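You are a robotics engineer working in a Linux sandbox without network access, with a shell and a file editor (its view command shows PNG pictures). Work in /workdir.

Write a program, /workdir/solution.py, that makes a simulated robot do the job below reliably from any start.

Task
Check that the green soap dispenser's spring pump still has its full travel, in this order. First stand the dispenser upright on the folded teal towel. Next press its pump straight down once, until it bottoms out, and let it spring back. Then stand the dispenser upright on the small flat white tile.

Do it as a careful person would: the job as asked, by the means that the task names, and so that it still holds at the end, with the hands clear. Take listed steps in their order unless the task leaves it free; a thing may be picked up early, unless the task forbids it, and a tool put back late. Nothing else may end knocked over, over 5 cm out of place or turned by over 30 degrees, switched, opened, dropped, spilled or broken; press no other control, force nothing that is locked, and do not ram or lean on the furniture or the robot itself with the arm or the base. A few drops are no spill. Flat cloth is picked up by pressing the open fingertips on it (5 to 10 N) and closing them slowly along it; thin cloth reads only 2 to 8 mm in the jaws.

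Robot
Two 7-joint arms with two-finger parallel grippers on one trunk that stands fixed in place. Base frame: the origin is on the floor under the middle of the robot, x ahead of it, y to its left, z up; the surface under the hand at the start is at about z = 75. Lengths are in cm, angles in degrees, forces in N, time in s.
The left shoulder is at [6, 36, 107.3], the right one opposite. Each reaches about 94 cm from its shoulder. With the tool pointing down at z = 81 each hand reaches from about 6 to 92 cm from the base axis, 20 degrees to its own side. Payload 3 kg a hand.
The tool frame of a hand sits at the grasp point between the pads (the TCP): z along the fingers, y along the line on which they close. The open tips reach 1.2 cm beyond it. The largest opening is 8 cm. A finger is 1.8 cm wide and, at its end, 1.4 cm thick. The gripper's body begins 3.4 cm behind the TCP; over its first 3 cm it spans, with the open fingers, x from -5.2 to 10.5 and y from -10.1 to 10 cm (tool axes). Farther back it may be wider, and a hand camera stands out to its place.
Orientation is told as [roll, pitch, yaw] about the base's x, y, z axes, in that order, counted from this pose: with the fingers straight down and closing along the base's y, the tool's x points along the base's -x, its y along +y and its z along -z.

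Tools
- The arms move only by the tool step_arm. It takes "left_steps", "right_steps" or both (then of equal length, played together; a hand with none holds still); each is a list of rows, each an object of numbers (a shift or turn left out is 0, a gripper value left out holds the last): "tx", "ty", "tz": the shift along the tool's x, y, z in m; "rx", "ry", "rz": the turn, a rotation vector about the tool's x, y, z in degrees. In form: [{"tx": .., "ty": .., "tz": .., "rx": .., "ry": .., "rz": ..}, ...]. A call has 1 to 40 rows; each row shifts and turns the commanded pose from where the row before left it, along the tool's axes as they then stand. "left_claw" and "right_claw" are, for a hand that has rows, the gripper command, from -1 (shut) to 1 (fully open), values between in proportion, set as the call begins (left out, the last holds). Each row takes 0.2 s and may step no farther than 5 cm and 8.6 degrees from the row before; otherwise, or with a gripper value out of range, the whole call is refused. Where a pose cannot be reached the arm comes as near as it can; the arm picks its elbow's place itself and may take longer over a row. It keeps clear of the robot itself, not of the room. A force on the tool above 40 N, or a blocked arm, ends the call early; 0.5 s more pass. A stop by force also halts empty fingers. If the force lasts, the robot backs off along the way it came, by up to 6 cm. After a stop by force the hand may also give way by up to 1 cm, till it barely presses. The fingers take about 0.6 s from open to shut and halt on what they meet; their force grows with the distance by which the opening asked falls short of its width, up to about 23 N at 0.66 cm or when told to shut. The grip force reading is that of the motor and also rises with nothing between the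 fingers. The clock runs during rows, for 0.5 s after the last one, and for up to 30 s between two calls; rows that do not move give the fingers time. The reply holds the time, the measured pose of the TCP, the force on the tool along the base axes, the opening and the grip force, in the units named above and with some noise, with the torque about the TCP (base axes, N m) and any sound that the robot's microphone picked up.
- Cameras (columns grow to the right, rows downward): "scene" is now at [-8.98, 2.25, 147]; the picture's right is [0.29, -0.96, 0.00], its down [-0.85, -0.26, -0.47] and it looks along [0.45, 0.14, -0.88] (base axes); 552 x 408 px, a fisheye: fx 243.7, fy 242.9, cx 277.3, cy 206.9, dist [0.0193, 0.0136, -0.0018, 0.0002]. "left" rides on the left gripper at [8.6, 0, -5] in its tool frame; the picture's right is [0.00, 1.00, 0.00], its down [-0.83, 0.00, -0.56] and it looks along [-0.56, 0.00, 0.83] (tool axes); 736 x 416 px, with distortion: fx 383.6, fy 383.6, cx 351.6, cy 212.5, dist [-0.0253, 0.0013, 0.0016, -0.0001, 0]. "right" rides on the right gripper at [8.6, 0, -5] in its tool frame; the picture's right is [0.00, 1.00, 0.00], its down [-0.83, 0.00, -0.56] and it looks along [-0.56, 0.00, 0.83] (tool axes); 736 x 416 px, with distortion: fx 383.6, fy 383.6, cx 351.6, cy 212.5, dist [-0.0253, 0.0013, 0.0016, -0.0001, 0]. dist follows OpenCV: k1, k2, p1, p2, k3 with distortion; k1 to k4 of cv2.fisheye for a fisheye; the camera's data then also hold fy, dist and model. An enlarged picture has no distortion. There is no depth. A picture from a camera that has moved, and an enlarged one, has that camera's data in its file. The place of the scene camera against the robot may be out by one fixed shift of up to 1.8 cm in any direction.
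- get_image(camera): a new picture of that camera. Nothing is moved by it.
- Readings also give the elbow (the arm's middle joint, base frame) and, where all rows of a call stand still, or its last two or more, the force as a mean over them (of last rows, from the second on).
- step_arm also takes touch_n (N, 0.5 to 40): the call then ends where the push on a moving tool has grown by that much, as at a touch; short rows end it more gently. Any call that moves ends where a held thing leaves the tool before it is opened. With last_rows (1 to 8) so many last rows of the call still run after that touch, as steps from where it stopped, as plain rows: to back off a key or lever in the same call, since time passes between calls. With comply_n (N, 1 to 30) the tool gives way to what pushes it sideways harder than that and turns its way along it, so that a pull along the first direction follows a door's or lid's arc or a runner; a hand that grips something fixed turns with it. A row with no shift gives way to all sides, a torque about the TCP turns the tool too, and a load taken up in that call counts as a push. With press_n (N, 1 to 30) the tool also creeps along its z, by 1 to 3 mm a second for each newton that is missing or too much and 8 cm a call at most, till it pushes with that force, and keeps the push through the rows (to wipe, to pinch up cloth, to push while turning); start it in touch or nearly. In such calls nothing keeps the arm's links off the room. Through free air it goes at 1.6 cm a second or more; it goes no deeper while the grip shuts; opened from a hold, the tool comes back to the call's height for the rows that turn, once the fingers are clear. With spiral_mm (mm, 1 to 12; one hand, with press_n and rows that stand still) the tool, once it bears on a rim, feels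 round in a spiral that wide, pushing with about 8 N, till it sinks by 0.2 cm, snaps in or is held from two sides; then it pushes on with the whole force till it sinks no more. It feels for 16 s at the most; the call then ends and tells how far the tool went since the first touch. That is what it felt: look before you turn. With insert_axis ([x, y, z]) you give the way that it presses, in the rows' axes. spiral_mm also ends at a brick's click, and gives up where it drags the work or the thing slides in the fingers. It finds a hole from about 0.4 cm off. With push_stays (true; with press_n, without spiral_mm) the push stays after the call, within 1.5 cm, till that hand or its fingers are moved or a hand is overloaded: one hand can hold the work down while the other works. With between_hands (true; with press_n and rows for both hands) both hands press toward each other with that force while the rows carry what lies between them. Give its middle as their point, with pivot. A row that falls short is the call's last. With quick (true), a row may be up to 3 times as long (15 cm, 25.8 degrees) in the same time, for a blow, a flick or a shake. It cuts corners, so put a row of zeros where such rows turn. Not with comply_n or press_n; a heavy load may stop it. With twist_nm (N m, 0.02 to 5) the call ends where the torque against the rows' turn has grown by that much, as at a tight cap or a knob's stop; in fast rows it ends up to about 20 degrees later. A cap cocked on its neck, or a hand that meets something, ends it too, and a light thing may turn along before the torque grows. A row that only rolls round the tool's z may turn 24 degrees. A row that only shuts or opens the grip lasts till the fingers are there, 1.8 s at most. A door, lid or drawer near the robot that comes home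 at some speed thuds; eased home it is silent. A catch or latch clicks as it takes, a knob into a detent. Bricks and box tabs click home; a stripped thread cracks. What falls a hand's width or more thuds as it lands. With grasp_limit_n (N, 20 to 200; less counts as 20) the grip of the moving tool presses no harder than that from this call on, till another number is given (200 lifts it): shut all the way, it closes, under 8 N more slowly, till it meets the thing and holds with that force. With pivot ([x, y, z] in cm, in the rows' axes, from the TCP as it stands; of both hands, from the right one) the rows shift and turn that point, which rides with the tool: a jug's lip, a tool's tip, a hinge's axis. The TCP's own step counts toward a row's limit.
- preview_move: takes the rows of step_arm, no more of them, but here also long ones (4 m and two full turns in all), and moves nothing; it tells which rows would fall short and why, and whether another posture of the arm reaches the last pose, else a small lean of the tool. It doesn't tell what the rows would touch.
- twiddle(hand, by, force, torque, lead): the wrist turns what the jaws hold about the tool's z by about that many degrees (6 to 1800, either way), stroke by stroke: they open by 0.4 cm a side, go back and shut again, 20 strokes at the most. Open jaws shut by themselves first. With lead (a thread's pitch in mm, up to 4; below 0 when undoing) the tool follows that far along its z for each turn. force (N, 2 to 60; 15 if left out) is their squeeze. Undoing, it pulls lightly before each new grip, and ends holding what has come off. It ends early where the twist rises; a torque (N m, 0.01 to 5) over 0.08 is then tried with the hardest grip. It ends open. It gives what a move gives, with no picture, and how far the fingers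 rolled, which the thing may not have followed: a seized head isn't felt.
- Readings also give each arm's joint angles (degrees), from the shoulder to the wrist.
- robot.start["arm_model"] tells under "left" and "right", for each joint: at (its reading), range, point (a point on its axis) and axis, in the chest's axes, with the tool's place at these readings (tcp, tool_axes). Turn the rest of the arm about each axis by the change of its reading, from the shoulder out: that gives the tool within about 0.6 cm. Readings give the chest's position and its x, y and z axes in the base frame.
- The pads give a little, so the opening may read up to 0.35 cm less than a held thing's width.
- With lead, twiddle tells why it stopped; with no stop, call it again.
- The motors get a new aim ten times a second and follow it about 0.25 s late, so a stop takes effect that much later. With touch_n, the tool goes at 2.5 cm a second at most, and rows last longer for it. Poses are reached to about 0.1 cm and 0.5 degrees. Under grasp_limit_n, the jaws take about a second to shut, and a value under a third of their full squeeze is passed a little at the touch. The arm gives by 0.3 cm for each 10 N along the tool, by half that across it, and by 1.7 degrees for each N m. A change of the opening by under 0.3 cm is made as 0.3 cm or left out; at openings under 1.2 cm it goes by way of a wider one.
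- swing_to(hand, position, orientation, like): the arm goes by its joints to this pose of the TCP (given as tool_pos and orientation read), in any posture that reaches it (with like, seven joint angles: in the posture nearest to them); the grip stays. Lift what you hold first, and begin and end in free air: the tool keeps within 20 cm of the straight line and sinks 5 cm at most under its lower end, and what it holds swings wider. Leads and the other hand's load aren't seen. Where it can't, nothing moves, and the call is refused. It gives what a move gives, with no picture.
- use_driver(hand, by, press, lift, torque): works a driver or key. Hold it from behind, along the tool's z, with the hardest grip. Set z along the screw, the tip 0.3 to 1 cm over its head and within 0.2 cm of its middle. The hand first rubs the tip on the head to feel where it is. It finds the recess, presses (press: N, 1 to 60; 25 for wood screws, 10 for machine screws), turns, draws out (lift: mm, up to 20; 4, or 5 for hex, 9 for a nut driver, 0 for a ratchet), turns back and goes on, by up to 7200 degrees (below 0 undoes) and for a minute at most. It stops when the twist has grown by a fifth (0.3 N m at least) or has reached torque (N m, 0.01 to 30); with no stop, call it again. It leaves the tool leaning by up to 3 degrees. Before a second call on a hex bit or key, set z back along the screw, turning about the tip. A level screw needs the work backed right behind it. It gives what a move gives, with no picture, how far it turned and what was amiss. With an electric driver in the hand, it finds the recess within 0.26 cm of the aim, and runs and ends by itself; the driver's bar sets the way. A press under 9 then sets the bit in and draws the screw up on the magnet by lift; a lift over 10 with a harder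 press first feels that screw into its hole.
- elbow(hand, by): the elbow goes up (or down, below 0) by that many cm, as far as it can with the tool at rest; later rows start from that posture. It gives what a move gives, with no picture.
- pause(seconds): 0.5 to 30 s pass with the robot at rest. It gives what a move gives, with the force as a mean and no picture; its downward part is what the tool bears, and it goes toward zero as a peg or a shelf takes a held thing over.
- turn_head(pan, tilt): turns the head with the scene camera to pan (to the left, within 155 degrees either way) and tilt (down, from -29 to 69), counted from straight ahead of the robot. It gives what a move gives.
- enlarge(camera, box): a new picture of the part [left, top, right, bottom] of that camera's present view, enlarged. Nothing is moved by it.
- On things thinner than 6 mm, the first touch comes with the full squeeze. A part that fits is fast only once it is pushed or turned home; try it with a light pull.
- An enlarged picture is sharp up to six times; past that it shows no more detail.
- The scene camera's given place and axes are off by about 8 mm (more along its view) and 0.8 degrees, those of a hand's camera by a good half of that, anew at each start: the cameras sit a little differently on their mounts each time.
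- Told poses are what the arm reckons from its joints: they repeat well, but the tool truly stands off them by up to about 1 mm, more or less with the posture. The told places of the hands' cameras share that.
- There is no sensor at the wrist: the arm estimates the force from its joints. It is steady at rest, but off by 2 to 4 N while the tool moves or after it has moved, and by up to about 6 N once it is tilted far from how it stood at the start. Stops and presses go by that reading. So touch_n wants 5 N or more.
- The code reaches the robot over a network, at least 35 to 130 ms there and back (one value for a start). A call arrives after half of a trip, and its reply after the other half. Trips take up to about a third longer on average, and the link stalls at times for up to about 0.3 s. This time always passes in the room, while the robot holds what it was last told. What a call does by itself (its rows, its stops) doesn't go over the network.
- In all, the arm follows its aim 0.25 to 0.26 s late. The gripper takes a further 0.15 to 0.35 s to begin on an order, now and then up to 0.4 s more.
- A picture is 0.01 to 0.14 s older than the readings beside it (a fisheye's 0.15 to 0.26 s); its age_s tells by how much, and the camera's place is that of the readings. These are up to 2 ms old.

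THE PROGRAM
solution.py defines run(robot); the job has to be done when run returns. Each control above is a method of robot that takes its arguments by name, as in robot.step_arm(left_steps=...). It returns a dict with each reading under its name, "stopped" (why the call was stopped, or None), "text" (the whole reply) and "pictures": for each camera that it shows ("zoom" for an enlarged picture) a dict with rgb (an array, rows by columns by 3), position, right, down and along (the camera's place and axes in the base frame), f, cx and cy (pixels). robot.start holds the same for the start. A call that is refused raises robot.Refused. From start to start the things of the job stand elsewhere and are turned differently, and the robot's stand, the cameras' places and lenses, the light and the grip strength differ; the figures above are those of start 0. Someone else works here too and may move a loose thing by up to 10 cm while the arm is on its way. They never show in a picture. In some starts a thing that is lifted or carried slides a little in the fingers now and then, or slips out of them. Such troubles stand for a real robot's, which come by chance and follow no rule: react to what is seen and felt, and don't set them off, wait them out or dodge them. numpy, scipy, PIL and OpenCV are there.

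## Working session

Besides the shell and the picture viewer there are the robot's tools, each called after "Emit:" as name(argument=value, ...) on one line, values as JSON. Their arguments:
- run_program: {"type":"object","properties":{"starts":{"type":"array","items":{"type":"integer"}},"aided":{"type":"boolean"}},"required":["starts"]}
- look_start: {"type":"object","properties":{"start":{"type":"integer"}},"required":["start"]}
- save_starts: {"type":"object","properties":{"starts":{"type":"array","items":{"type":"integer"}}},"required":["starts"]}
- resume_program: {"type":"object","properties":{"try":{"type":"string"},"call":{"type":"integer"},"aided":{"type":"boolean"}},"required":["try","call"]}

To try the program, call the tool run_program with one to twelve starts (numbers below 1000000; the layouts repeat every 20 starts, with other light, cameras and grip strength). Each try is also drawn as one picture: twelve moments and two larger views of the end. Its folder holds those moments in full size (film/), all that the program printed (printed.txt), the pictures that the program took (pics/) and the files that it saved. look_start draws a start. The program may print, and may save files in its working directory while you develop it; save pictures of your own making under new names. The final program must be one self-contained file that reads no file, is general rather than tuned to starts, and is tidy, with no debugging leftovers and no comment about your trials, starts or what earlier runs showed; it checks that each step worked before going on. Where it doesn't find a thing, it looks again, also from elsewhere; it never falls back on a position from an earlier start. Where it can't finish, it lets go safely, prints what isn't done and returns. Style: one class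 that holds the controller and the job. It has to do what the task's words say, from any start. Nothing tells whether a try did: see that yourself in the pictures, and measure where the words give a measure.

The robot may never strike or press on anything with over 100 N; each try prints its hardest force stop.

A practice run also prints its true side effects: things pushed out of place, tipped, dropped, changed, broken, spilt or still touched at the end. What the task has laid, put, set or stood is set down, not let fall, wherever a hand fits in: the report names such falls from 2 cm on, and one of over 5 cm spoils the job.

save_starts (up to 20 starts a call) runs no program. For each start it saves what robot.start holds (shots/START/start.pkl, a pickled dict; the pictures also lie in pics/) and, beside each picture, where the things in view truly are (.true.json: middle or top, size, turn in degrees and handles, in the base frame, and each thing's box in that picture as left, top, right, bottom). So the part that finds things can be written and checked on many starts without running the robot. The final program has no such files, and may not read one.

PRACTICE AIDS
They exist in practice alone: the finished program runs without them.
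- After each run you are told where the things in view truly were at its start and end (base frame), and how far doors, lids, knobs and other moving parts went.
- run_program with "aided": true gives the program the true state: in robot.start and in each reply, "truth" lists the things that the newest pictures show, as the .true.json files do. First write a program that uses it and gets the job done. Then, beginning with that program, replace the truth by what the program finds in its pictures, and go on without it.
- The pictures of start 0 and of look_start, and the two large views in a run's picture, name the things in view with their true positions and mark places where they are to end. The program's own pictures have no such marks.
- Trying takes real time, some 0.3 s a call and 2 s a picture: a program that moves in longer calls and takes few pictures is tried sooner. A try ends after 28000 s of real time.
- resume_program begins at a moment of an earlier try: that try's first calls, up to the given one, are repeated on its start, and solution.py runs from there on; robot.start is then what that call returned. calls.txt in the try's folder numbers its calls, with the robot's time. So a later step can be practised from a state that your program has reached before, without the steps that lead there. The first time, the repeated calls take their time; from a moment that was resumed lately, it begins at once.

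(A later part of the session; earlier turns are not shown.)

Emit:
run_program(starts=[0,1,2,4,5,6,7,8,9,11,12,15], aided=true)

```text
start 0: the program ran to its end; ended at 62 s after 44 calls; force stops 0; side effects: none; picture: runs/004_start0/film.png
truly, at the start (base frame, cm): soap dispenser middle [59.6, 35.9, 81.8], turned -123.0 degrees; folded hand towel middle [53.6, -5.0, 77.7], turned 156.0 degrees; soap dispenser pump middle [60.2, 36.7, 90.8], slid to -0.0 (shut 0.0, open 1.3); swatch tile middle [60.5, -31.8, 75.3], turned 8.0 degrees
truly, at the end (base frame, cm): soap dispenser middle [60.5, -31.8, 82.5], turned -123.0 degrees; folded hand towel middle [53.6, -5.0, 77.7], turned 156.0 degrees; soap dispenser pump middle [61.0, -31.0, 91.4], slid to -0.0 (shut 0.0, open 1.3); swatch tile middle [60.5, -31.8, 75.3], turned 8.0 degrees; stained powder puff middle [88.1, -29.3, 77.9]; powder puff middle [88.2, -30.5, 77.8]; powder puff middle [88.8, -31.3, 77.9]; powder puff middle [88.7, -33.8, 77.7]; powder puff middle [89.0, -32.1, 78.0]; powder puff middle [89.1, -36.3, 77.7]; powder puff middle [89.5, -35.4, 78.0]; powder puff middle [89.3, -34.6, 77.6]; powder puff middle [89.4, -38.4, 77.7]; powder puff middle [90.1, -37.5, 77.8]; powder puff middle [90.0, -40.7, 77.7]; powder puff middle [90.7, -39.8, 77.9]
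truly, parts that move: soap dispenser pump slides from 0 (shut) to 13 (open) mm: -0 at the start, -0 to 9.3 on the way, -0 at the end; powder compact lid turns from 0 (shut) to 125 (open) degrees: 110 at the start, 110 to 110 on the way, 110 at the end; top left desk drawer slides from 0 (shut) to 380 (open) mm: 0 at the start, 0 to 0 on the way, 0 at the end; mirror light button slides from 0 (shut) to 2 (open) mm: -0 at the start, -0 to -0 on the way, -0 at the end; mirror head turns from 0 (shut) to 50 (open) degrees: 0 at the start, 0 to 0 on the way, 0 at the end; sanitiser start button slides from 0 (shut) to 2 (open) mm: -0 at the start, -0 to -0 on the way, -0 at the end
18.08  97.  ] -> [57.23, -18.04, 96.94] [0.0, -0.2, 57.0] F [1.3, -0.3, -4.1] w 3.0 stop None t 49.0
ST carry 49.0 rel [-0.   0.  -6.6] tilt 0 yaw -123.0 F [1.3, -0.3, -4.1] w 3.0 23.1 pump -0.0 [ 57.2 -18.   90.3] [53.6 -5.  77.7] [ 60.5 -31.8  75.3] None []
go right [ 58.86 -24.94  97.  ] -> [58.82, -24.9, 96.93] [0.0, -0.2, 57.0] F [-2.3, 0.3, -0.9] w 3.0 stop None t 50.2
ST carry 50.2 rel [-0.   0.  -6.6] tilt 0 yaw -123.0 F [-2.3, 0.3, -0.9] w 3.0 23.6 pump -0.0 [ 58.8 -24.9  90.3] [53.6 -5.  77.7] [ 60.5 -31.8  75.3] None []
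go right [ 60.5 -31.8  97. ] -> [60.49, -31.77, 97.02] [-0.1, 0.1, 57.1] F [0.9, 0.7, -2.7] w 3.0 stop None t 51.4
ST carry 51.4 rel [ 0.  -0.  -6.6] tilt 0 yaw -123.0 F [0.9, 0.7, -2.7] w 3.0 22.4 pump -0.0 [ 60.5 -31.8  90.4] [53.6 -5.  77.7] [ 60.5 -31.8  75.3] None []
go right [ 60.5 -31.8  97. ] -> [60.59, -31.75, 97.04] [-0.1, 0.2, 57.1] F [1.0, 0.2, -2.6] w 3.0 stop None t 52.2
ST carry 52.2 rel [ 0.   0.1 -6.6] tilt 0 yaw -123.0 F [1.0, 0.2, -2.6] w 3.0 22.7 pump -0.0 [ 60.6 -31.7  90.4] [53.6 -5.  77.7] [ 60.5 -31.8  75.3] None []
go right [ 60.5 -31.8  90.6] -> [60.48, -31.8, 90.72] [0.4, -0.1, 56.6] F [-0.6, -0.2, -2.0] w 3.0 stop None t 54.0
ST low 54.0 rel [-0.1  0.  -6.7] tilt 1 yaw -124.0 F [-0.6, -0.2, -2.0] w 3.0 23.0 pump -0.0 [ 60.4 -31.8  84. ] [53.6 -5.  77.7] [ 60.5 -31.8  75.3] None []
go right [ 60.5 -31.8  88.6] -> [60.47, -31.79, 89.13] [-0.1, -0.1, 57.1] F [2.2, -1.2, -2.4] w 3.0 stop stopped in row 8 (right hand): the force on the tool changed by as much as was asked; the commanded pose now lies on the row's line, as far along as the tool got t 56.4
ST down 56.4 rel [ 0.  -0.  -6.6] tilt 0 yaw -123.0 F [2.2, -1.2, -2.4] w 3.0 23.0 pump -0.0 [ 60.5 -31.8  82.5] [53.6 -5.  77.7] [ 60.5 -31.8  75.3] stopped in row 8 (right hand): the force on the tool changed by as much as was asked; the commanded pose now lies on the row's line, as far along as the tool got []
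go right [ 60.47 -31.79  89.13] -> [60.46, -31.9, 89.04] [-0.1, -0.1, 57.1] F [-0.2, 0.1, 1.2] w 7.99 stop None t 58.5
ST open 59.9 rel [ 0.   0.1 -6.5] tilt 0 yaw -123.0 F [-0.1, 0.2, 1.3] w 7.99 0.0 pump -0.0 [ 60.5 -31.8  82.5] [53.6 -5.  77.7] [ 60.5 -31.8  75.3] None []
go right [ 60.5 -31.8 108. ] -> [60.44, -31.81, 107.97] [-0.1, -0.1, 57.1] F [-0.2, 0.7, -1.9] w 7.99 stop None t 61.5
ST up 61.5 rel [  0.1   0.  -25.5] tilt 0 yaw -123.0 F [-0.2, 0.7, -1.9] w 7.99 0.1 pump -0.0 [ 60.5 -31.8  82.5] [53.6 -5.  77.7] [ 60.5 -31.8  75.3] None []

start 1: the program ran to its end; ended at 54 s after 43 calls; force stops 0; side effects: none; picture: runs/004_start1/film.png
truly, at the start (base frame, cm): soap dispenser middle [47.3, 23.5, 81.8], turned 70.0 degrees; folded hand towel middle [74.9, -10.4, 77.7], turned 107.0 degrees; soap dispenser pump middle [47.0, 22.6, 90.8], slid to -0.0 (shut 0.0, open 1.3); swatch tile middle [51.6, -11.8, 75.3], turned -53.0 degrees; powder compact lid middle [68.0, 21.2, 79.9], turned to 110.0 degrees (shut 0.0, open 125.0); powder compact middle [62.4, 22.0, 75.6], turned -98.0 degrees
truly, at the end (base frame, cm): soap dispenser middle [51.6, -12.0, 82.5], turned 70.0 degrees; folded hand towel middle [74.9, -10.4, 77.7], turned 107.0 degrees; soap dispenser pump middle [51.3, -12.9, 91.4], slid to -0.0 (shut 0.0, open 1.3); swatch tile middle [51.6, -11.8, 75.3], turned -53.0 degrees; lid middle [70.0, 68.5, 87.7], turned -78.0 degrees
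truly, parts that move: soap dispenser pump slides from 0 (shut) to 13 (open) mm: -0 at the start, -0 to -0 on the way, -0 at the end; powder compact lid turns from 0 (shut) to 125 (open) degrees: 110 at the start, 110 to 110 on the way, 110 at the end; top left desk drawer slides from 0 (shut) to 380 (open) mm: 0 at the start, 0 to 0 on the way, 0 at the end; locking flap turns from 0 (shut) to 100 (open) degrees: -0 at the start, -0 to -0 on the way, -0 at the end
6.97] -> [67.22, -10.95, 97.05] [-0.1, -0.2, 70.9] F [1.4, -0.6, -2.6] w 2.98 stop None t 42.0
ST carry 42.0 rel [-0.  -0.1 -6.6] tilt 0 yaw 70.0 F [1.4, -0.6, -2.6] w 2.98 43.1 pump -0.0 [ 67.2 -11.   90.4] [ 74.9 -10.4  77.7] [ 51.6 -11.8  75.3] None []
go right [ 59.38 -11.36  96.99] -> [59.39, -11.43, 96.99] [0.0, 0.2, 70.9] F [1.0, 0.5, -3.1] w 2.98 stop None t 43.4
ST carry 43.4 rel [-0.1 -0.1 -6.7] tilt 1 yaw 70.0 F [1.0, 0.5, -3.1] w 2.98 43.1 pump -0.0 [ 59.3 -11.5  90.3] [ 74.9 -10.4  77.7] [ 51.6 -11.8  75.3] None []
go right [ 51.6 -11.8  97. ] -> [51.57, -11.78, 97.0] [0.0, 0.1, 71.4] F [0.3, -0.5, -2.1] w 2.98 stop None t 44.8
ST carry 44.8 rel [-0.1 -0.1 -6.7] tilt 1 yaw 70.0 F [0.3, -0.5, -2.1] w 2.98 42.5 pump -0.0 [ 51.5 -11.9  90.3] [ 74.9 -10.4  77.7] [ 51.6 -11.8  75.3] None []
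go right [ 51.6 -11.8  97. ] -> [51.6, -11.76, 96.92] [0.0, 0.1, 70.9] F [0.1, -0.7, -2.3] w 2.98 stop None t 45.6
ST carry 45.6 rel [-0.1 -0.1 -6.6] tilt 1 yaw 70.0 F [0.1, -0.7, -2.3] w 2.98 42.3 pump -0.0 [ 51.5 -11.9  90.3] [ 74.9 -10.4  77.7] [ 51.6 -11.8  75.3] None []
go right [ 51.6 -11.8  90.6] -> [51.53, -11.78, 90.68] [0.1, -0.4, 70.8] F [0.5, 0.8, -0.7] w 2.98 stop None t 46.8
ST low 46.8 rel [-0.  -0.1 -6.7] tilt 0 yaw 70.0 F [0.5, 0.8, -0.7] w 2.98 43.1 pump -0.0 [ 51.5 -11.9  84. ] [ 74.9 -10.4  77.7] [ 51.6 -11.8  75.3] None []
go right [ 51.6 -11.8  88.6] -> [51.7, -11.83, 89.15] [0.0, 0.1, 71.4] F [0.1, -0.2, -2.2] w 2.98 stop stopped in row 7 (right hand): the force on the tool changed by as much as was asked; the commanded pose now lies on the row's line, as far along as the tool got t 49.0
ST down 49.0 rel [-0.1 -0.2 -6.7] tilt 1 yaw 70.0 F [0.1, -0.2, -2.2] w 2.98 42.7 pump -0.0 [ 51.6 -12.   82.5] [ 74.9 -10.4  77.7] [ 51.6 -11.8  75.3] stopped in row 7 (right hand): the force on the tool changed by as much as was asked; the commanded pose now lies on the row's line, as far along as the tool got []
go right [ 51.7  -11.83  89.15] -> [51.72, -11.82, 89.15] [-0.1, 0.1, 71.4] F [0.2, -0.3, 0.7] w 8.01 stop None t 50.6
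ST open 52.1 rel [-0.1 -0.2 -6.7] tilt 0 yaw 70.0 F [0.1, -0.4, 0.6] w 8.01 0.2 pump -0.0 [ 51.6 -12.   82.5] [ 74.9 -10.4  77.7] [ 51.6 -11.8  75.3] None []
go right [ 51.6 -11.8 108. ] -> [51.52, -11.85, 108.02] [-0.1, 0.0, 70.9] F [1.6, 0.3, 0.3] w 8.01 stop None t 53.7
ST up 53.7 rel [  0.1  -0.2 -25.5] tilt 0 yaw 70.0 F [1.6, 0.3, 0.3] w 8.01 0.1 pump -0.0 [ 51.6 -12.   82.5] [ 74.9 -10.4  77.7] [ 51.6 -11.8  75.3] None []

start 2: the program ran to its end; ended at 56 s after 44 calls; force stops 0; side effects: none; picture: runs/004_start2/film.png
truly, at the start (base frame, cm): soap dispenser middle [60.3, 44.2, 81.8], turned 15.0 degrees; folded hand towel middle [64.3, 7.8, 77.7], turned -62.0 degrees; soap dispenser pump middle [59.4, 43.9, 90.8], slid to -0.0 (shut 0.0, open 1.3); swatch tile middle [45.5, -20.0, 75.3], turned 27.0 degrees
truly, at the end (base frame, cm): soap dispenser middle [45.6, -19.8, 82.5], turned 15.0 degrees; folded hand towel middle [64.3, 7.8, 77.7], turned -62.0 degrees; soap dispenser pump middle [44.6, -20.1, 91.4], slid to -0.0 (shut 0.0, open 1.3); swatch tile middle [45.5, -20.0, 75.3], turned 27.0 degrees
truly, parts that move: soap dispenser pump slides from 0 (shut) to 13 (open) mm: -0 at the start, -0 to 3.3 on the way, -0 at the end; powder compact lid turns from 0 (shut) to 125 (open) degrees: 110 at the start, 110 to 110 on the way, 110 at the end; sanitiser start button slides from 0 (shut) to 2 (open) mm: -0 at the start, -0 to -0 on the way, -0 at the end; top left desk drawer slides from 0 (shut) to 380 (open) mm: 0 at the start, 0 to 0 on the way, 0 at the end; mirror head turns from 0 (shut) to 50 (open) degrees: 0 at the start, 0 to 0 on the way, 0 at the end; mirror light button slides from 0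 (shut) to 2 (open) mm: -0 at the start, -0 to -0 on the way, -0 at the end
5.3] None []
go left [52.96 -8.87 96.95] -> [52.94, -8.94, 96.88] [-0.4, -0.2, 15.3] F [-0.9, 0.0, -3.9] w 2.12 stop None t 43.9
ST carry 43.9 rel [-0.  -0.1 -8.8] tilt 1 yaw 15.0 F [-0.9, 0.0, -3.9] w 2.12 45.2 pump -0.0 [52.9 -9.  88.1] [64.3  7.8 77.7] [ 45.5 -20.   75.3] None []
go left [ 49.23 -14.44  96.98] -> [49.27, -14.45, 96.94] [0.1, -0.3, 15.0] F [0.0, 0.6, -2.9] w 2.12 stop None t 45.1
ST carry 45.1 rel [-0.1  0.  -8.7] tilt 1 yaw 15.0 F [0.0, 0.6, -2.9] w 2.12 45.2 pump -0.0 [ 49.2 -14.4  88.2] [64.3  7.8 77.7] [ 45.5 -20.   75.3] None []
go left [ 45.5 -20.   97. ] -> [45.53, -19.97, 96.98] [0.0, 0.2, 15.0] F [-0.5, -0.4, -3.4] w 2.12 stop None t 46.4
ST carry 46.4 rel [-0.1 -0.  -8.8] tilt 0 yaw 15.0 F [-0.5, -0.4, -3.4] w 2.12 45.1 pump -0.0 [ 45.4 -20.   88.2] [64.3  7.8 77.7] [ 45.5 -20.   75.3] None []
go left [ 45.5 -20.   97. ] -> [45.44, -20.01, 97.1] [-0.1, 0.3, 15.0] F [-1.2, 0.6, -3.1] w 2.12 stop None t 47.2
ST carry 47.2 rel [-0.1  0.  -8.8] tilt 0 yaw 15.0 F [-1.2, 0.6, -3.1] w 2.12 45.1 pump -0.0 [ 45.3 -20.   88.3] [64.3  7.8 77.7] [ 45.5 -20.   75.3] None []
go left [ 45.5 -20.   90.6] -> [45.56, -19.97, 90.96] [0.4, -0.4, 14.9] F [0.2, 2.0, 5.1] w 2.12 stop None t 48.4
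ST low 48.4 rel [-0.1  0.1 -8.5] tilt 1 yaw 15.0 F [0.2, 2.0, 5.1] w 2.12 44.7 pump 0.27 [ 45.5 -19.9  82.5] [64.3  7.8 77.7] [ 45.5 -20.   75.3] None []
go left [ 45.5 -20.   88.6] -> [45.69, -20.01, 90.9] [0.2, -0.1, 14.9] F [-1.0, 0.9, 5.3] w 2.12 stop stopped in row 5 (left hand): the force on the tool changed by as much as was asked; the commanded pose now lies on the row's line, as far along as the tool got t 50.0
ST down 50.0 rel [-0.1  0.1 -8.4] tilt 1 yaw 15.0 F [-1.0, 0.9, 5.3] w 2.12 45.0 pump 0.33 [ 45.6 -19.9  82.5] [64.3  7.8 77.7] [ 45.5 -20.   75.3] stopped in row 5 (left hand): the force on the tool changed by as much as was asked; the commanded pose now lies on the row's line, as far along as the tool got []
go left [ 45.69 -20.01  90.9 ] -> [45.69, -20.05, 91.21] [0.4, -0.1, 14.9] F [0.1, 0.2, -0.8] w 7.96 stop None t 53.3
ST open 54.7 rel [-0.1  0.2 -8.7] tilt 0 yaw 15.0 F [0.1, 0.2, -0.7] w 7.96 0.0 pump -0.0 [ 45.6 -19.8  82.5] [64.3  7.8 77.7] [ 45.5 -20.   75.3] None []
go left [ 45.5 -20.  108. ] -> [45.24, -19.77, 107.24] [-0.2, 0.0, 14.9] F [0.0, 0.6, 0.3] w 7.96 stop None t 56.1
ST up 56.1 rel [  0.4  -0.  -24.7] tilt 0 yaw 15.0 F [0.0, 0.6, 0.3] w 7.96 0.1 pump -0.0 [ 45.6 -19.8  82.5] [64.3  7.8 77.7] [ 45.5 -20.   75.3] None []

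start 4: the program ran to its end; ended at 56 s after 43 calls; force stops 0; side effects: none; picture: runs/004_start4/film.png
truly, at the start (base frame, cm): soap dispenser middle [47.0, 0.7, 81.8], turned -110.0 degrees; folded hand towel middle [65.1, -20.6, 77.7], turned 108.0 degrees; soap dispenser pump middle [47.3, 1.6, 90.8], slid to -0.0 (shut 0.0, open 1.3); swatch tile middle [45.1, -55.0, 75.3], turned 8.0 degrees
truly, at the end (base frame, cm): soap dispenser middle [45.0, -54.9, 82.5], turned -110.0 degrees; folded hand towel middle [65.1, -20.6, 77.7], turned 108.0 degrees; soap dispenser pump middle [45.4, -54.0, 91.4], slid to -0.0 (shut 0.0, open 1.3); swatch tile middle [45.1, -55.0, 75.3], turned 8.0 degrees
truly, parts that move: soap dispenser pump slides from 0 (shut) to 13 (open) mm: -0 at the start, -0 to -0 on the way, -0 at the end; powder compact lid turns from 0 (shut) to 125 (open) degrees: 110 at the start, 110 to 110 on the way, 110 at the end
] [-0.3, 0.1, 69.8] F [-1.0, -1.6, -2.6] w 3.01 stop None t 44.3
ST carry 44.3 rel [-0.  -0.1 -6.6] tilt 0 yaw -110.0 F [-1.0, -1.6, -2.6] w 3.01 31.4 pump -0.0 [ 53.1 -41.3  90.4] [ 65.1 -20.6  77.7] [ 45.1 -55.   75.3] None []
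go right [ 49.1 -48.1  97. ] -> [49.06, -48.1, 96.93] [0.3, -0.2, 69.9] F [-0.8, 0.1, -1.8] w 3.01 stop None t 45.7
ST carry 45.7 rel [-0.1  0.  -6.6] tilt 1 yaw -110.0 F [-0.8, 0.1, -1.8] w 3.01 32.0 pump -0.0 [ 49.  -48.1  90.3] [ 65.1 -20.6  77.7] [ 45.1 -55.   75.3] None []
go right [ 45.1 -55.   97. ] -> [45.14, -55.01, 97.02] [0.1, 0.1, 70.1] F [-0.5, -0.7, -2.9] w 3.01 stop None t 47.1
ST carry 47.1 rel [-0.  -0.1 -6.6] tilt 0 yaw -110.0 F [-0.5, -0.7, -2.9] w 3.01 32.0 pump -0.0 [ 45.1 -55.1  90.4] [ 65.1 -20.6  77.7] [ 45.1 -55.   75.3] None []
go right [ 45.1 -55.   97. ] -> [45.13, -55.03, 97.06] [-0.4, 0.0, 70.0] F [-0.8, 0.5, -2.5] w 3.01 stop None t 48.0
ST carry 48.0 rel [ 0.1 -0.1 -6.6] tilt 0 yaw -110.0 F [-0.8, 0.5, -2.5] w 3.01 32.2 pump -0.0 [ 45.2 -55.1  90.5] [ 65.1 -20.6  77.7] [ 45.1 -55.   75.3] None []
go right [ 45.1 -55.   90.6] -> [45.09, -54.95, 90.54] [-0.1, 0.1, 70.0] F [-0.9, 1.1, -1.2] w 3.01 stop None t 49.3
ST low 49.3 rel [ 0.  -0.  -6.6] tilt 0 yaw -110.0 F [-0.9, 1.1, -1.2] w 3.01 31.8 pump -0.0 [ 45.1 -55.   83.9] [ 65.1 -20.6  77.7] [ 45.1 -55.   75.3] None []
go right [ 45.1 -55.   88.6] -> [45.09, -54.96, 89.1] [0.2, -0.3, 70.1] F [-0.7, -1.1, -3.1] w 3.01 stop stopped in row 7 (right hand): the force on the tool changed by as much as was asked; the commanded pose now lies on the row's line, as far along as the tool got t 51.4
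ST down 51.4 rel [ 0.  -0.  -6.6] tilt 1 yaw -110.0 F [-0.7, -1.1, -3.1] w 3.01 31.9 pump -0.0 [ 45.1 -55.   82.5] [ 65.1 -20.6  77.7] [ 45.1 -55.   75.3] stopped in row 7 (right hand): the force on the tool changed by as much as was asked; the commanded pose now lies on the row's line, as far along as the tool got []
go right [ 45.09 -54.96  89.1 ] -> [45.07, -54.97, 89.11] [0.1, -0.3, 70.1] F [-1.2, -0.3, -0.1] w 8.0 stop None t 52.9
ST open 54.3 rel [-0.1  0.1 -6.6] tilt 0 yaw -110.0 F [-1.2, -0.3, 0.2] w 8.0 0.0 pump -0.0 [ 45.  -54.9  82.5] [ 65.1 -20.6  77.7] [ 45.1 -55.   75.3] None []
go right [ 45.1 -55.  108. ] -> [45.08, -54.98, 108.05] [0.2, 0.4, 70.1] F [-2.4, -0.6, -1.2] w 8.0 stop None t 56.1
ST up 56.1 rel [ -0.1   0.1 -25.5] tilt 0 yaw -110.0 F [-2.4, -0.6, -1.2] w 8.0 0.0 pump -0.0 [ 45.  -54.9  82.5] [ 65.1 -20.6  77.7] [ 45.1 -55.   75.3] None []

start 5: the program ran to its end; ended at 59 s after 44 calls; force stops 0; side effects: none; picture: runs/004_start5/film.png
truly, at the start (base frame, cm): soap dispenser middle [68.5, 30.9, 81.8], turned 141.0 degrees; folded hand towel middle [65.9, -0.7, 77.7], turned 12.0 degrees; soap dispenser pump middle [69.3, 30.3, 90.8], slid to -0.0 (shut 0.0, open 1.3); swatch tile middle [49.6, -38.7, 75.3], turned -50.0 degrees
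truly, at the end (base frame, cm): soap dispenser middle [49.7, -38.7, 82.5], turned 141.0 degrees; folded hand towel middle [65.9, -0.7, 77.7], turned 12.0 degrees; soap dispenser pump middle [50.5, -39.3, 91.4], slid to -0.0 (shut 0.0, open 1.3); swatch tile middle [49.6, -38.7, 75.3], turned -50.0 degrees
truly, parts that move: soap dispenser pump slides from 0 (shut) to 13 (open) mm: -0 at the start, -0 to -0 on the way, -0 at the end; powder compact lid turns from 0 (shut) to 125 (open) degrees: 110 at the start, 110 to 110 on the way, 110 at the end; mirror head turns from 0 (shut) to 50 (open) degrees: 0 at the start, 0 to 0 on the way, 0 at the end; mirror light button slides from 0 (shut) to 2 (open) mm: -0 at the start, -0 to -0 on the way, -0 at the end; sanitiser start button slides from 0 (shut) to 2 (open) mm: -0 at the start, -0 to -0 on the way, -0 at the end; top left desk drawer slides from 0 (shut) to 380 (open) mm: 0 at the start, 0 to 0 on the way, 0 at the end; locking flap turns from 0 (shut) to 100 (open) degrees: -0 at the start, -0 to -0 on the way, -0 at the end
55.   -26.06  97.01] -> [54.95, -26.06, 97.02] [0.1, 0.2, -39.1] F [-0.6, 0.7, -2.8] w 3.0 stop None t 48.0
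ST carry 48.0 rel [ 0.1 -0.  -6.6] tilt 0 yaw 141.0 F [-0.6, 0.7, -2.8] w 3.0 41.8 pump -0.0 [ 55.1 -26.1  90.4] [65.9 -0.7 77.7] [ 49.6 -38.7  75.3] None []
go right [ 52.3  -32.38  97.  ] -> [52.31, -32.35, 96.96] [-0.2, -0.1, -39.0] F [-0.4, 1.4, -2.2] w 3.0 stop None t 49.2
ST carry 49.2 rel [ 0.1 -0.  -6.7] tilt 0 yaw 141.0 F [-0.4, 1.4, -2.2] w 3.0 41.7 pump -0.0 [ 52.4 -32.4  90.3] [65.9 -0.7 77.7] [ 49.6 -38.7  75.3] None []
go right [ 49.6 -38.7  97. ] -> [49.6, -38.68, 96.98] [0.0, -0.1, -38.9] F [-0.2, 0.9, -2.5] w 3.0 stop None t 50.4
ST carry 50.4 rel [ 0.1 -0.  -6.7] tilt 0 yaw 141.0 F [-0.2, 0.9, -2.5] w 3.0 42.0 pump -0.0 [ 49.7 -38.7  90.3] [65.9 -0.7 77.7] [ 49.6 -38.7  75.3] None []
go right [ 49.6 -38.7  97. ] -> [49.58, -38.69, 97.01] [0.0, -0.1, -38.9] F [-0.3, 0.6, -2.3] w 3.0 stop None t 51.2
ST carry 51.2 rel [ 0.1 -0.1 -6.6] tilt 0 yaw 141.0 F [-0.3, 0.6, -2.3] w 3.0 42.3 pump -0.0 [ 49.7 -38.8  90.4] [65.9 -0.7 77.7] [ 49.6 -38.7  75.3] None []
go right [ 49.6 -38.7  90.6] -> [49.68, -38.7, 90.61] [0.1, -0.2, -38.9] F [0.1, 1.5, -2.5] w 3.0 stop None t 52.2
ST low 52.2 rel [ 0.1 -0.1 -6.6] tilt 0 yaw 141.0 F [0.1, 1.5, -2.5] w 3.0 41.4 pump -0.0 [ 49.8 -38.8  84. ] [65.9 -0.7 77.7] [ 49.6 -38.7  75.3] None []
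go right [ 49.6 -38.7  88.6] -> [49.64, -38.74, 89.12] [0.3, 0.1, -39.3] F [-0.9, 1.4, -3.4] w 3.0 stop stopped in row 7 (right hand): the force on the tool changed by as much as was asked; the commanded pose now lies on the row's line, as far along as the tool got t 54.4
ST down 54.4 rel [ 0.1 -0.1 -6.6] tilt 1 yaw 141.0 F [-0.9, 1.4, -3.4] w 3.0 41.5 pump -0.0 [ 49.7 -38.8  82.5] [65.9 -0.7 77.7] [ 49.6 -38.7  75.3] stopped in row 7 (right hand): the force on the tool changed by as much as was asked; the commanded pose now lies on the row's line, as far along as the tool got []
go right [ 49.64 -38.74  89.12] -> [49.61, -38.74, 89.12] [0.2, 0.1, -39.3] F [-1.0, 1.3, -0.9] w 7.97 stop None t 56.0
ST open 57.3 rel [ 0.1  0.  -6.6] tilt 0 yaw 141.0 F [-1.0, 1.4, -0.9] w 7.97 0.1 pump -0.0 [ 49.7 -38.7  82.5] [65.9 -0.7 77.7] [ 49.6 -38.7  75.3] None []
go right [ 49.6 -38.7 108. ] -> [49.62, -38.67, 107.99] [0.0, 0.3, -38.8] F [1.1, 1.4, 0.4] w 7.97 stop None t 58.9
ST up 58.9 rel [  0.1  -0.  -25.5] tilt 0 yaw 141.0 F [1.1, 1.4, 0.4] w 7.97 0.0 pump -0.0 [ 49.7 -38.7  82.5] [65.9 -0.7 77.7] [ 49.6 -38.7  75.3] None []

start 6: the program ran to its end; ended at 63 s after 44 calls; force stops 0; side effects: none; picture: runs/004_start6/film.png
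truly, at the start (base frame, cm): soap dispenser middle [73.3, 3.1, 81.8], turned 25.0 degrees; folded hand towel middle [65.7, -20.4, 77.7], turned 40.0 degrees; soap dispenser pump middle [72.4, 2.7, 90.8], slid to -0.0 (shut 0.0, open 1.3); swatch tile middle [59.1, -48.1, 75.3], turned 162.0 degrees; powder compact lid middle [80.6, 13.0, 79.9], turned to 110.0 degrees (shut 0.0, open 125.0); powder compact middle [75.0, 13.8, 75.6], turned -98.0 degrees
truly, at the end (base frame, cm): soap dispenser middle [60.3, -41.8, 81.8], turned 13.0 degrees; folded hand towel middle [65.7, -20.4, 77.7], turned 40.0 degrees; soap dispenser pump middle [59.3, -42.0, 90.8], slid to -0.0 (shut 0.0, open 1.3); swatch tile middle [59.1, -48.2, 75.3], turned 163.0 degrees; powder puff middle [89.4, -43.4, 77.7]; powder puff middle [89.1, -41.3, 77.7]; powder puff middle [90.0, -45.7, 77.7]; powder puff middle [90.1, -49.3, 77.7]; powder puff middle [88.7, -38.8, 77.7]; powder puff middle [89.5, -40.4, 78.0]; powder puff middle [90.1, -50.1, 77.6]; powder puff middle [90.4, -48.3, 77.8]; powder puff middle [90.1, -47.3, 77.5]; powder puff middle [90.1, -42.4, 77.8]; powder puff middle [89.3, -39.5, 77.6]; powder puff middle [90.7, -44.7, 77.9]
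truly, parts that move: soap dispenser pump slides from 0 (shut) to 13 (open) mm: -0 at the start, -0 to -0 on the way, -0 at the end; powder compact lid turns from 0 (shut) to 125 (open) degrees: 110 at the start, 110 to 110 on the way, 110 at the end; locking flap turns from 0 (shut) to 100 (open) degrees: -0 at the start, -0 to -0 on the way, -0 at the end
, 1.4, -2.5] w 2.94 26.0 pump -0.0 [ 65.4 -26.1  90. ] [ 65.7 -20.4  77.7] [ 59.1 -48.1  75.3] None []
go right [ 63.22 -33.5   97.03] -> [63.21, -33.52, 97.01] [0.1, 0.1, 25.1] F [0.6, 1.8, -2.4] w 2.94 stop None t 51.4
ST carry 51.4 rel [ 0.1  0.  -7.1] tilt 0 yaw 29.0 F [0.6, 1.8, -2.4] w 2.94 26.1 pump -0.0 [ 63.3 -33.5  89.9] [ 65.7 -20.4  77.7] [ 59.1 -48.1  75.3] None []
go right [ 61.16 -40.8   97.02] -> [61.18, -40.77, 97.04] [0.1, 0.1, 25.1] F [0.6, 0.8, -3.5] w 1.41 stop None t 52.8
ST carry 52.8 rel [-0.5 -0.2 -7.9] tilt 0 yaw 34.0 F [0.6, 0.8, -3.5] w 1.41 26.2 pump -0.0 [ 60.7 -41.   89.1] [ 65.7 -20.4  77.7] [ 59.1 -48.1  75.3] None []
go right [ 59.1 -48.1  97. ] -> [61.02, -41.25, 97.02] [-0.1, -0.3, 25.0] F [-1.8, 0.4, 0.4] w 0.0 stop stopped in row 1 (right hand): the held thing left the tool; the commanded pose is now the measured one t 53.5
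ST carry 53.5 rel [  1.5  -0.1 -14.9] tilt 11 yaw 26.0 F [-1.8, 0.4, 0.4] w 0.0 19.9 pump -0.0 [ 62.5 -41.4  82.1] [ 65.7 -20.4  77.7] [ 59.1 -48.1  75.3] stopped in row 1 (right hand): the held thing left the tool; the commanded pose is now the measured one []
go right [ 59.1 -48.1  97. ] -> [59.07, -48.1, 97.02] [0.2, 0.0, 25.2] F [0.3, 0.6, 0.2] w 0.0 stop None t 54.8
ST carry 54.8 rel [  1.5   6.3 -15.1] tilt 0 yaw 22.0 F [0.3, 0.6, 0.2] w 0.0 20.7 pump -0.0 [ 60.6 -41.8  81.9] [ 65.7 -20.4  77.7] [ 59.1 -48.2  75.3] None []
go right [ 59.1 -48.1  90.6] -> [59.09, -48.1, 90.63] [-0.4, 0.0, 24.6] F [-1.4, 0.1, 0.8] w 0.0 stop None t 55.9
ST low 55.9 rel [ 1.5  6.3 -8.7] tilt 0 yaw 22.0 F [-1.4, 0.1, 0.8] w 0.0 20.7 pump -0.0 [ 60.6 -41.8  81.9] [ 65.7 -20.4  77.7] [ 59.1 -48.2  75.3] None []
go right [ 59.1 -48.1  88.6] -> [59.14, -48.12, 88.57] [0.1, -0.1, 25.1] F [-0.8, 0.7, 2.0] w 0.0 stop None t 57.9
ST down 57.9 rel [ 1.5  6.3 -6.7] tilt 0 yaw 22.0 F [-0.8, 0.7, 2.0] w 0.0 21.0 pump -0.0 [ 60.6 -41.8  81.9] [ 65.7 -20.4  77.7] [ 59.1 -48.2  75.3] None []
go right [ 59.14 -48.12  88.57] -> [59.13, -48.11, 88.55] [0.1, -0.1, 25.1] F [-0.6, 0.5, 1.8] w 8.0 stop None t 59.5
ST open 61.0 rel [ 1.1  7.  -6.5] tilt 7 yaw 21.0 F [-0.8, 0.6, 1.9] w 8.0 0.1 pump -0.0 [ 60.2 -41.1  82. ] [ 65.7 -20.4  77.7] [ 59.1 -48.2  75.3] None []
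go right [ 59.1 -48.1 108. ] -> [59.08, -48.15, 108.04] [0.1, -0.2, 25.1] F [0.4, 0.4, 0.0] w 8.0 stop None t 62.6
ST up 62.6 rel [  1.2   6.4 -26.2] tilt 0 yaw 13.0 F [0.4, 0.4, 0.0] w 8.0 0.0 pump -0.0 [ 60.3 -41.8  81.8] [ 65.7 -20.4  77.7] [ 59.1 -48.2  75.3] None []

start 7: the program ran to its end; ended at 58 s after 43 calls; force stops 0; side effects: none; picture: runs/004_start7/film.png
truly, at the start (base frame, cm): soap dispenser middle [65.0, 25.2, 81.8], turned 115.0 degrees; folded hand towel middle [59.1, -13.7, 77.7], turned -41.0 degrees; soap dispenser pump middle [65.4, 24.3, 90.8], slid to -0.0 (shut 0.0, open 1.3); swatch tile middle [61.0, -44.9, 75.3], turned 38.0 degrees; powder compact lid middle [80.6, 19.0, 79.9], turned to 110.0 degrees (shut 0.0, open 125.0); powder compact middle [75.0, 19.8, 75.6], turned -98.0 degrees
truly, at the end (base frame, cm): soap dispenser middle [60.9, -45.0, 82.5], turned 115.0 degrees; folded hand towel middle [59.1, -13.7, 77.7], turned -41.0 degrees; soap dispenser pump middle [61.3, -45.9, 91.4], slid to -0.0 (shut 0.0, open 1.3); swatch tile middle [61.0, -44.9, 75.3], turned 38.0 degrees; powder puff middle [89.1, -41.3, 77.7]; powder puff middle [88.7, -38.8, 77.7]; powder puff middle [89.4, -43.4, 77.7]; powder puff middle [89.5, -40.4, 78.0]; powder puff middle [88.2, -35.5, 77.8]; powder puff middle [89.0, -37.0, 78.0]; stained powder puff middle [88.1, -34.3, 77.9]; powder puff middle [89.3, -39.5, 77.6]; powder puff middle [90.0, -45.7, 77.7]; powder puff middle [88.8, -36.2, 77.9]; powder puff middle [90.1, -42.4, 77.8]; powder puff middle [90.1, -49.3, 77.7]
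truly, parts that move: soap dispenser pump slides from 0 (shut) to 13 (open) mm: -0 at the start, -0 to -0 on the way, -0 at the end; powder compact lid turns from 0 (shut) to 125 (open) degrees: 110 at the start, 110 to 110 on the way, 110 at the end; mirror head turns from 0 (shut) to 50 (open) degrees: 0 at the start, 0 to 0 on the way, 0 at the end; mirror light button slides from 0 (shut) to 2 (open) mm: -0 at the start, -0 to -0 on the way, -0 at the end; top left desk drawer slides from 0 (shut) to 380 (open) mm: 0 at the start, 0 to 0 on the way, 0 at the end; sanitiser start button slides from 0 (shut) to 2 (open) mm: -0 at the start, -0 to -0 on the way, -0 at the end; locking flap turns from 0 (shut) to 100 (open) degrees: -0 at the start, -0 to -0 on the way, -0 at the end
96.95] [0.1, 0.0, -64.9] F [0.6, 1.2, -4.2] w 2.99 stop None t 46.6
ST carry 46.6 rel [-0.  -0.  -6.7] tilt 0 yaw 115.0 F [0.6, 1.2, -4.2] w 2.99 44.3 pump -0.0 [ 60.  -29.3  90.3] [ 59.1 -13.7  77.7] [ 61.  -44.9  75.3] None []
go right [ 60.52 -37.08  97.01] -> [60.47, -37.07, 97.07] [-0.3, -0.1, -65.2] F [-0.6, 1.4, -3.8] w 2.99 stop None t 48.2
ST carry 48.2 rel [-0.1 -0.  -6.7] tilt 1 yaw 115.0 F [-0.6, 1.4, -3.8] w 2.99 43.9 pump -0.0 [ 60.4 -37.1  90.4] [ 59.1 -13.7  77.7] [ 61.  -44.9  75.3] None []
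go right [ 61.  -44.9  97. ] -> [61.03, -44.9, 96.98] [-0.1, 0.3, -65.2] F [-0.2, 2.2, -3.8] w 2.99 stop None t 49.5
ST carry 49.5 rel [-0.   0.  -6.7] tilt 1 yaw 115.0 F [-0.2, 2.2, -3.8] w 2.99 43.4 pump -0.0 [ 61.  -44.9  90.3] [ 59.1 -13.7  77.7] [ 61.  -44.9  75.3] None []
go right [ 61.  -44.9  97. ] -> [61.0, -44.91, 97.02] [0.3, 0.1, -64.7] F [-0.8, 0.3, -3.2] w 2.99 stop None t 50.3
ST carry 50.3 rel [ 0.   0.  -6.6] tilt 0 yaw 115.0 F [-0.8, 0.3, -3.2] w 2.99 44.1 pump -0.0 [ 61.  -44.9  90.4] [ 59.1 -13.7  77.7] [ 61.  -44.9  75.3] None []
go right [ 61.  -44.9  90.6] -> [61.07, -44.93, 90.49] [-0.1, -0.3, -65.1] F [-1.4, -1.3, -2.7] w 2.99 stop None t 51.5
ST low 51.5 rel [ 0.  -0.1 -6.6] tilt 0 yaw 115.0 F [-1.4, -1.3, -2.7] w 2.99 44.0 pump -0.0 [ 61.1 -45.   83.9] [ 59.1 -13.7  77.7] [ 61.  -44.9  75.3] None []
go right [ 61.  -44.9  88.6] -> [60.96, -44.94, 89.1] [-0.1, -0.2, -65.1] F [0.6, -0.4, -3.3] w 2.99 stop stopped in row 7 (right hand): the force on the tool changed by as much as was asked; the commanded pose now lies on the row's line, as far along as the tool got t 53.6
ST down 53.6 rel [-0.1 -0.1 -6.6] tilt 0 yaw 115.0 F [0.6, -0.4, -3.3] w 2.99 43.8 pump -0.0 [ 60.9 -45.   82.5] [ 59.1 -13.7  77.7] [ 61.  -44.9  75.3] stopped in row 7 (right hand): the force on the tool changed by as much as was asked; the commanded pose now lies on the row's line, as far along as the tool got []
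go right [ 60.96 -44.94  89.1 ] -> [60.99, -44.95, 89.1] [0.0, -0.2, -65.1] F [0.5, -0.4, -0.7] w 8.01 stop None t 55.0
ST open 56.3 rel [-0.1 -0.  -6.6] tilt 0 yaw 115.0 F [0.6, -0.4, -0.7] w 8.01 0.0 pump -0.0 [ 60.9 -45.   82.5] [ 59.1 -13.7  77.7] [ 61.  -44.9  75.3] None []
go right [ 61.  -44.9 108. ] -> [60.97, -44.94, 108.02] [-0.1, 0.2, -65.0] F [0.7, 0.0, 0.4] w 8.01 stop None t 57.9
ST up 57.9 rel [ -0.1  -0.1 -25.5] tilt 0 yaw 115.0 F [0.7, 0.0, 0.4] w 8.01 0.0 pump -0.0 [ 60.9 -45.   82.5] [ 59.1 -13.7  77.7] [ 61.  -44.9  75.3] None []

start 8: the program ran to its end; ended at 64 s after 44 calls; force stops 0; side effects: hand soap tipped; hand soap was dropped, not set down; picture: runs/004_start8/film.png
truly, at the start (base frame, cm): soap dispenser middle [66.9, 8.2, 81.8], turned -73.0 degrees; folded hand towel middle [57.4, -15.7, 77.7], turned 7.0 degrees; soap dispenser pump middle [66.6, 9.1, 90.8], slid to -0.0 (shut 0.0, open 1.3); swatch tile middle [53.6, -41.4, 75.3], turned 31.0 degrees; powder compact lid middle [80.6, 19.6, 79.9], turned to 110.0 degrees (shut 0.0, open 125.0); powder compact middle [75.0, 20.4, 75.6], turned -98.0 degrees
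truly, at the end (base frame, cm): soap dispenser middle [56.1, 4.6, 77.4], turned -72.0 degrees; folded hand towel middle [57.4, -15.7, 77.7], turned 7.0 degrees; soap dispenser pump middle [47.3, 2.7, 77.3], slid to -0.0 (shut 0.0, open 1.3); swatch tile middle [53.6, -41.4, 75.3], turned 31.0 degrees
truly, parts that move: soap dispenser pump slides from 0 (shut) to 13 (open) mm: -0 at the start, -0 to -0 on the way, -0 at the end; powder compact lid turns from 0 (shut) to 125 (open) degrees: 110 at the start, 110 to 110 on the way, 110 at the end; locking flap turns from 0 (shut) to 100 (open) degrees: -0 at the start, -0 to -0 on the way, -0 at the end

go right [ 54.81 -18.39  96.98] -> [54.91, -18.39, 96.97] [-0.1, 0.0, 107.9] F [1.3, -0.4, -0.3] w 0.0 stop None t 50.0
ST carry 50.0 rel [  1.2  23.  -19.6] tilt 90 yaw -72.0 F [1.3, -0.4, -0.3] w 0.0 25.9 pump -0.0 [56.1  4.6 77.4] [ 57.4 -15.7  77.7] [ 53.6 -41.4  75.3] None []
go right [ 54.41 -26.06  96.98] -> [54.37, -26.06, 96.93] [-0.1, 0.0, 107.9] F [1.2, -0.1, 1.6] w 0.0 stop None t 51.4
ST carry 51.4 rel [  1.7  30.7 -19.5] tilt 90 yaw -72.0 F [1.2, -0.1, 1.6] w 0.0 25.9 pump -0.0 [56.1  4.6 77.4] [ 57.4 -15.7  77.7] [ 53.6 -41.4  75.3] None []
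go right [ 54.   -33.73  96.99] -> [54.05, -33.79, 97.02] [-0.1, 0.0, 107.9] F [1.1, 1.8, 0.6] w 0.0 stop None t 52.9
ST carry 52.9 rel [  2.1  38.4 -19.6] tilt 90 yaw -72.0 F [1.1, 1.8, 0.6] w 0.0 25.3 pump -0.0 [56.1  4.6 77.4] [ 57.4 -15.7  77.7] [ 53.6 -41.4  75.3] None []
go right [ 53.6 -41.4  97. ] -> [53.59, -41.33, 97.01] [-0.1, -0.1, 108.4] F [1.4, 0.9, 1.2] w 0.0 stop None t 54.3
ST carry 54.3 rel [  2.5  45.9 -19.6] tilt 90 yaw -72.0 F [1.4, 0.9, 1.2] w 0.0 25.9 pump -0.0 [56.1  4.6 77.4] [ 57.4 -15.7  77.7] [ 53.6 -41.4  75.3] None []
go right [ 53.6 -41.4  97. ] -> [53.69, -41.42, 97.02] [0.5, -0.2, 107.8] F [0.0, -1.0, 1.4] w 0.0 stop None t 55.1
ST carry 55.1 rel [  2.4  46.  -19.6] tilt 90 yaw -72.0 F [0.0, -1.0, 1.4] w 0.0 25.0 pump -0.0 [56.1  4.6 77.4] [ 57.4 -15.7  77.7] [ 53.6 -41.4  75.3] None []
go right [ 53.6 -41.4  90.6] -> [53.54, -41.45, 90.56] [-0.1, 0.0, 107.9] F [-0.8, -0.8, 0.3] w 0.0 stop None t 56.4
ST low 56.4 rel [  2.6  46.1 -13.2] tilt 90 yaw -72.0 F [-0.8, -0.8, 0.3] w 0.0 25.5 pump -0.0 [56.1  4.6 77.4] [ 57.4 -15.7  77.7] [ 53.6 -41.4  75.3] None []
go right [ 53.6 -41.4  88.6] -> [53.67, -41.48, 88.62] [-0.1, 0.0, 107.9] F [0.7, 0.0, 1.5] w 0.0 stop None t 58.4
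ST down 58.4 rel [  2.4  46.1 -11.2] tilt 90 yaw -72.0 F [0.7, 0.0, 1.5] w 0.0 25.6 pump -0.0 [56.1  4.6 77.4] [ 57.4 -15.7  77.7] [ 53.6 -41.4  75.3] None []
go right [ 53.67 -41.48  88.62] -> [53.68, -41.46, 88.63] [0.0, 0.4, 108.3] F [1.9, -0.4, 1.6] w 7.98 stop None t 59.9
ST open 61.3 rel [  2.4  46.1 -11.2] tilt 90 yaw -72.0 F [2.0, -0.6, 1.6] w 7.98 0.1 pump -0.0 [56.1  4.6 77.4] [ 57.4 -15.7  77.7] [ 53.6 -41.4  75.3] None []
go right [ 53.6 -41.4 108. ] -> [53.64, -41.5, 108.01] [0.1, 0.0, 107.8] F [-0.3, -1.7, 0.4] w 7.98 stop None t 63.7
ST up 63.7 rel [  2.5  46.1 -30.6] tilt 90 yaw -72.0 F [-0.3, -1.7, 0.4] w 7.98 0.0 pump -0.0 [56.1  4.6 77.4] [ 57.4 -15.7  77.7] [ 53.6 -41.4  75.3] None []

start 9: the program ran to its end; ended at 55 s after 45 calls; force stops 0; side effects: none; picture: runs/004_start9/film.png
truly, at the start (base frame, cm): soap dispenser middle [50.5, 9.4, 81.8], turned 167.0 degrees; folded hand towel middle [74.2, -1.2, 77.7], turned -68.0 degrees; soap dispenser pump middle [51.5, 9.2, 90.8], slid to -0.0 (shut 0.0, open 1.3); swatch tile middle [49.8, -51.4, 75.3], turned -152.0 degrees; powder compact lid middle [72.7, 26.2, 79.9], turned to 110.0 degrees (shut 0.0, open 125.0); powder compact middle [67.1, 27.0, 75.6], turned -98.0 degrees
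truly, at the end (base frame, cm): soap dispenser middle [49.8, -51.5, 82.4], turned 167.0 degrees; folded hand towel middle [74.2, -1.2, 77.7], turned -68.0 degrees; soap dispenser pump middle [50.8, -51.7, 91.4], slid to -0.0 (shut 0.0, open 1.3); swatch tile middle [49.8, -51.4, 75.3], turned -152.0 degrees
truly, parts that move: soap dispenser pump slides from 0 (shut) to 13 (open) mm: -0 at the start, -0 to -0 on the way, -0 at the end; powder compact lid turns from 0 (shut) to 125 (open) degrees: 110 at the start, 110 to 110 on the way, 110 at the end; locking flap turns from 0 (shut) to 100 (open) degrees: -0 at the start, -0 to -0 on the way, -0 at the end
.76 -37.02  96.99] -> [56.76, -36.95, 97.05] [0.1, -0.4, -13.0] F [-0.6, -0.1, -3.2] w 3.0 stop None t 44.1
ST carry 44.1 rel [ 0.  -0.  -6.6] tilt 1 yaw 167.0 F [-0.6, -0.1, -3.2] w 3.0 33.7 pump -0.0 [ 56.8 -37.   90.4] [74.2 -1.2 77.7] [ 49.8 -51.4  75.3] None []
go right [ 53.28 -44.21  97.  ] -> [53.26, -44.16, 96.94] [0.1, 0.0, -13.3] F [0.7, 2.1, -4.7] w 3.0 stop None t 45.4
ST carry 45.4 rel [ 0.  -0.  -6.6] tilt 1 yaw 166.0 F [0.7, 2.1, -4.7] w 3.0 33.8 pump -0.0 [ 53.3 -44.2  90.3] [74.2 -1.2 77.7] [ 49.8 -51.4  75.3] None []
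go right [ 49.8 -51.4  97. ] -> [49.78, -51.4, 97.1] [-0.4, -0.1, -12.7] F [-0.7, 1.7, -2.9] w 3.0 stop None t 46.8
ST carry 46.8 rel [ 0.  -0.1 -6.6] tilt 1 yaw 167.0 F [-0.7, 1.7, -2.9] w 3.0 34.2 pump -0.0 [ 49.8 -51.5  90.5] [74.2 -1.2 77.7] [ 49.8 -51.4  75.3] None []
go right [ 49.8 -51.4  97. ] -> [49.79, -51.42, 96.94] [0.2, 0.0, -13.3] F [-0.1, 1.4, -1.7] w 3.0 stop None t 47.6
ST carry 47.6 rel [ 0.1  0.  -6.6] tilt 1 yaw 166.0 F [-0.1, 1.4, -1.7] w 3.0 34.3 pump -0.0 [ 49.9 -51.4  90.3] [74.2 -1.2 77.7] [ 49.8 -51.4  75.3] None []
go right [ 49.8 -51.4  90.6] -> [49.86, -51.34, 90.57] [0.1, -0.1, -12.7] F [-1.0, 0.8, -3.2] w 3.0 stop None t 48.6
ST low 48.6 rel [ 0.  -0.1 -6.6] tilt 1 yaw 167.0 F [-1.0, 0.8, -3.2] w 3.0 33.9 pump -0.0 [ 49.9 -51.4  84. ] [74.2 -1.2 77.7] [ 49.8 -51.4  75.3] None []
go right [ 49.8 -51.4  88.6] -> [49.75, -51.44, 89.07] [0.2, -0.1, -12.7] F [0.0, 0.0, -1.8] w 3.0 stop stopped in row 7 (right hand): the force on the tool changed by as much as was asked; the commanded pose now lies on the row's line, as far along as the tool got t 50.8
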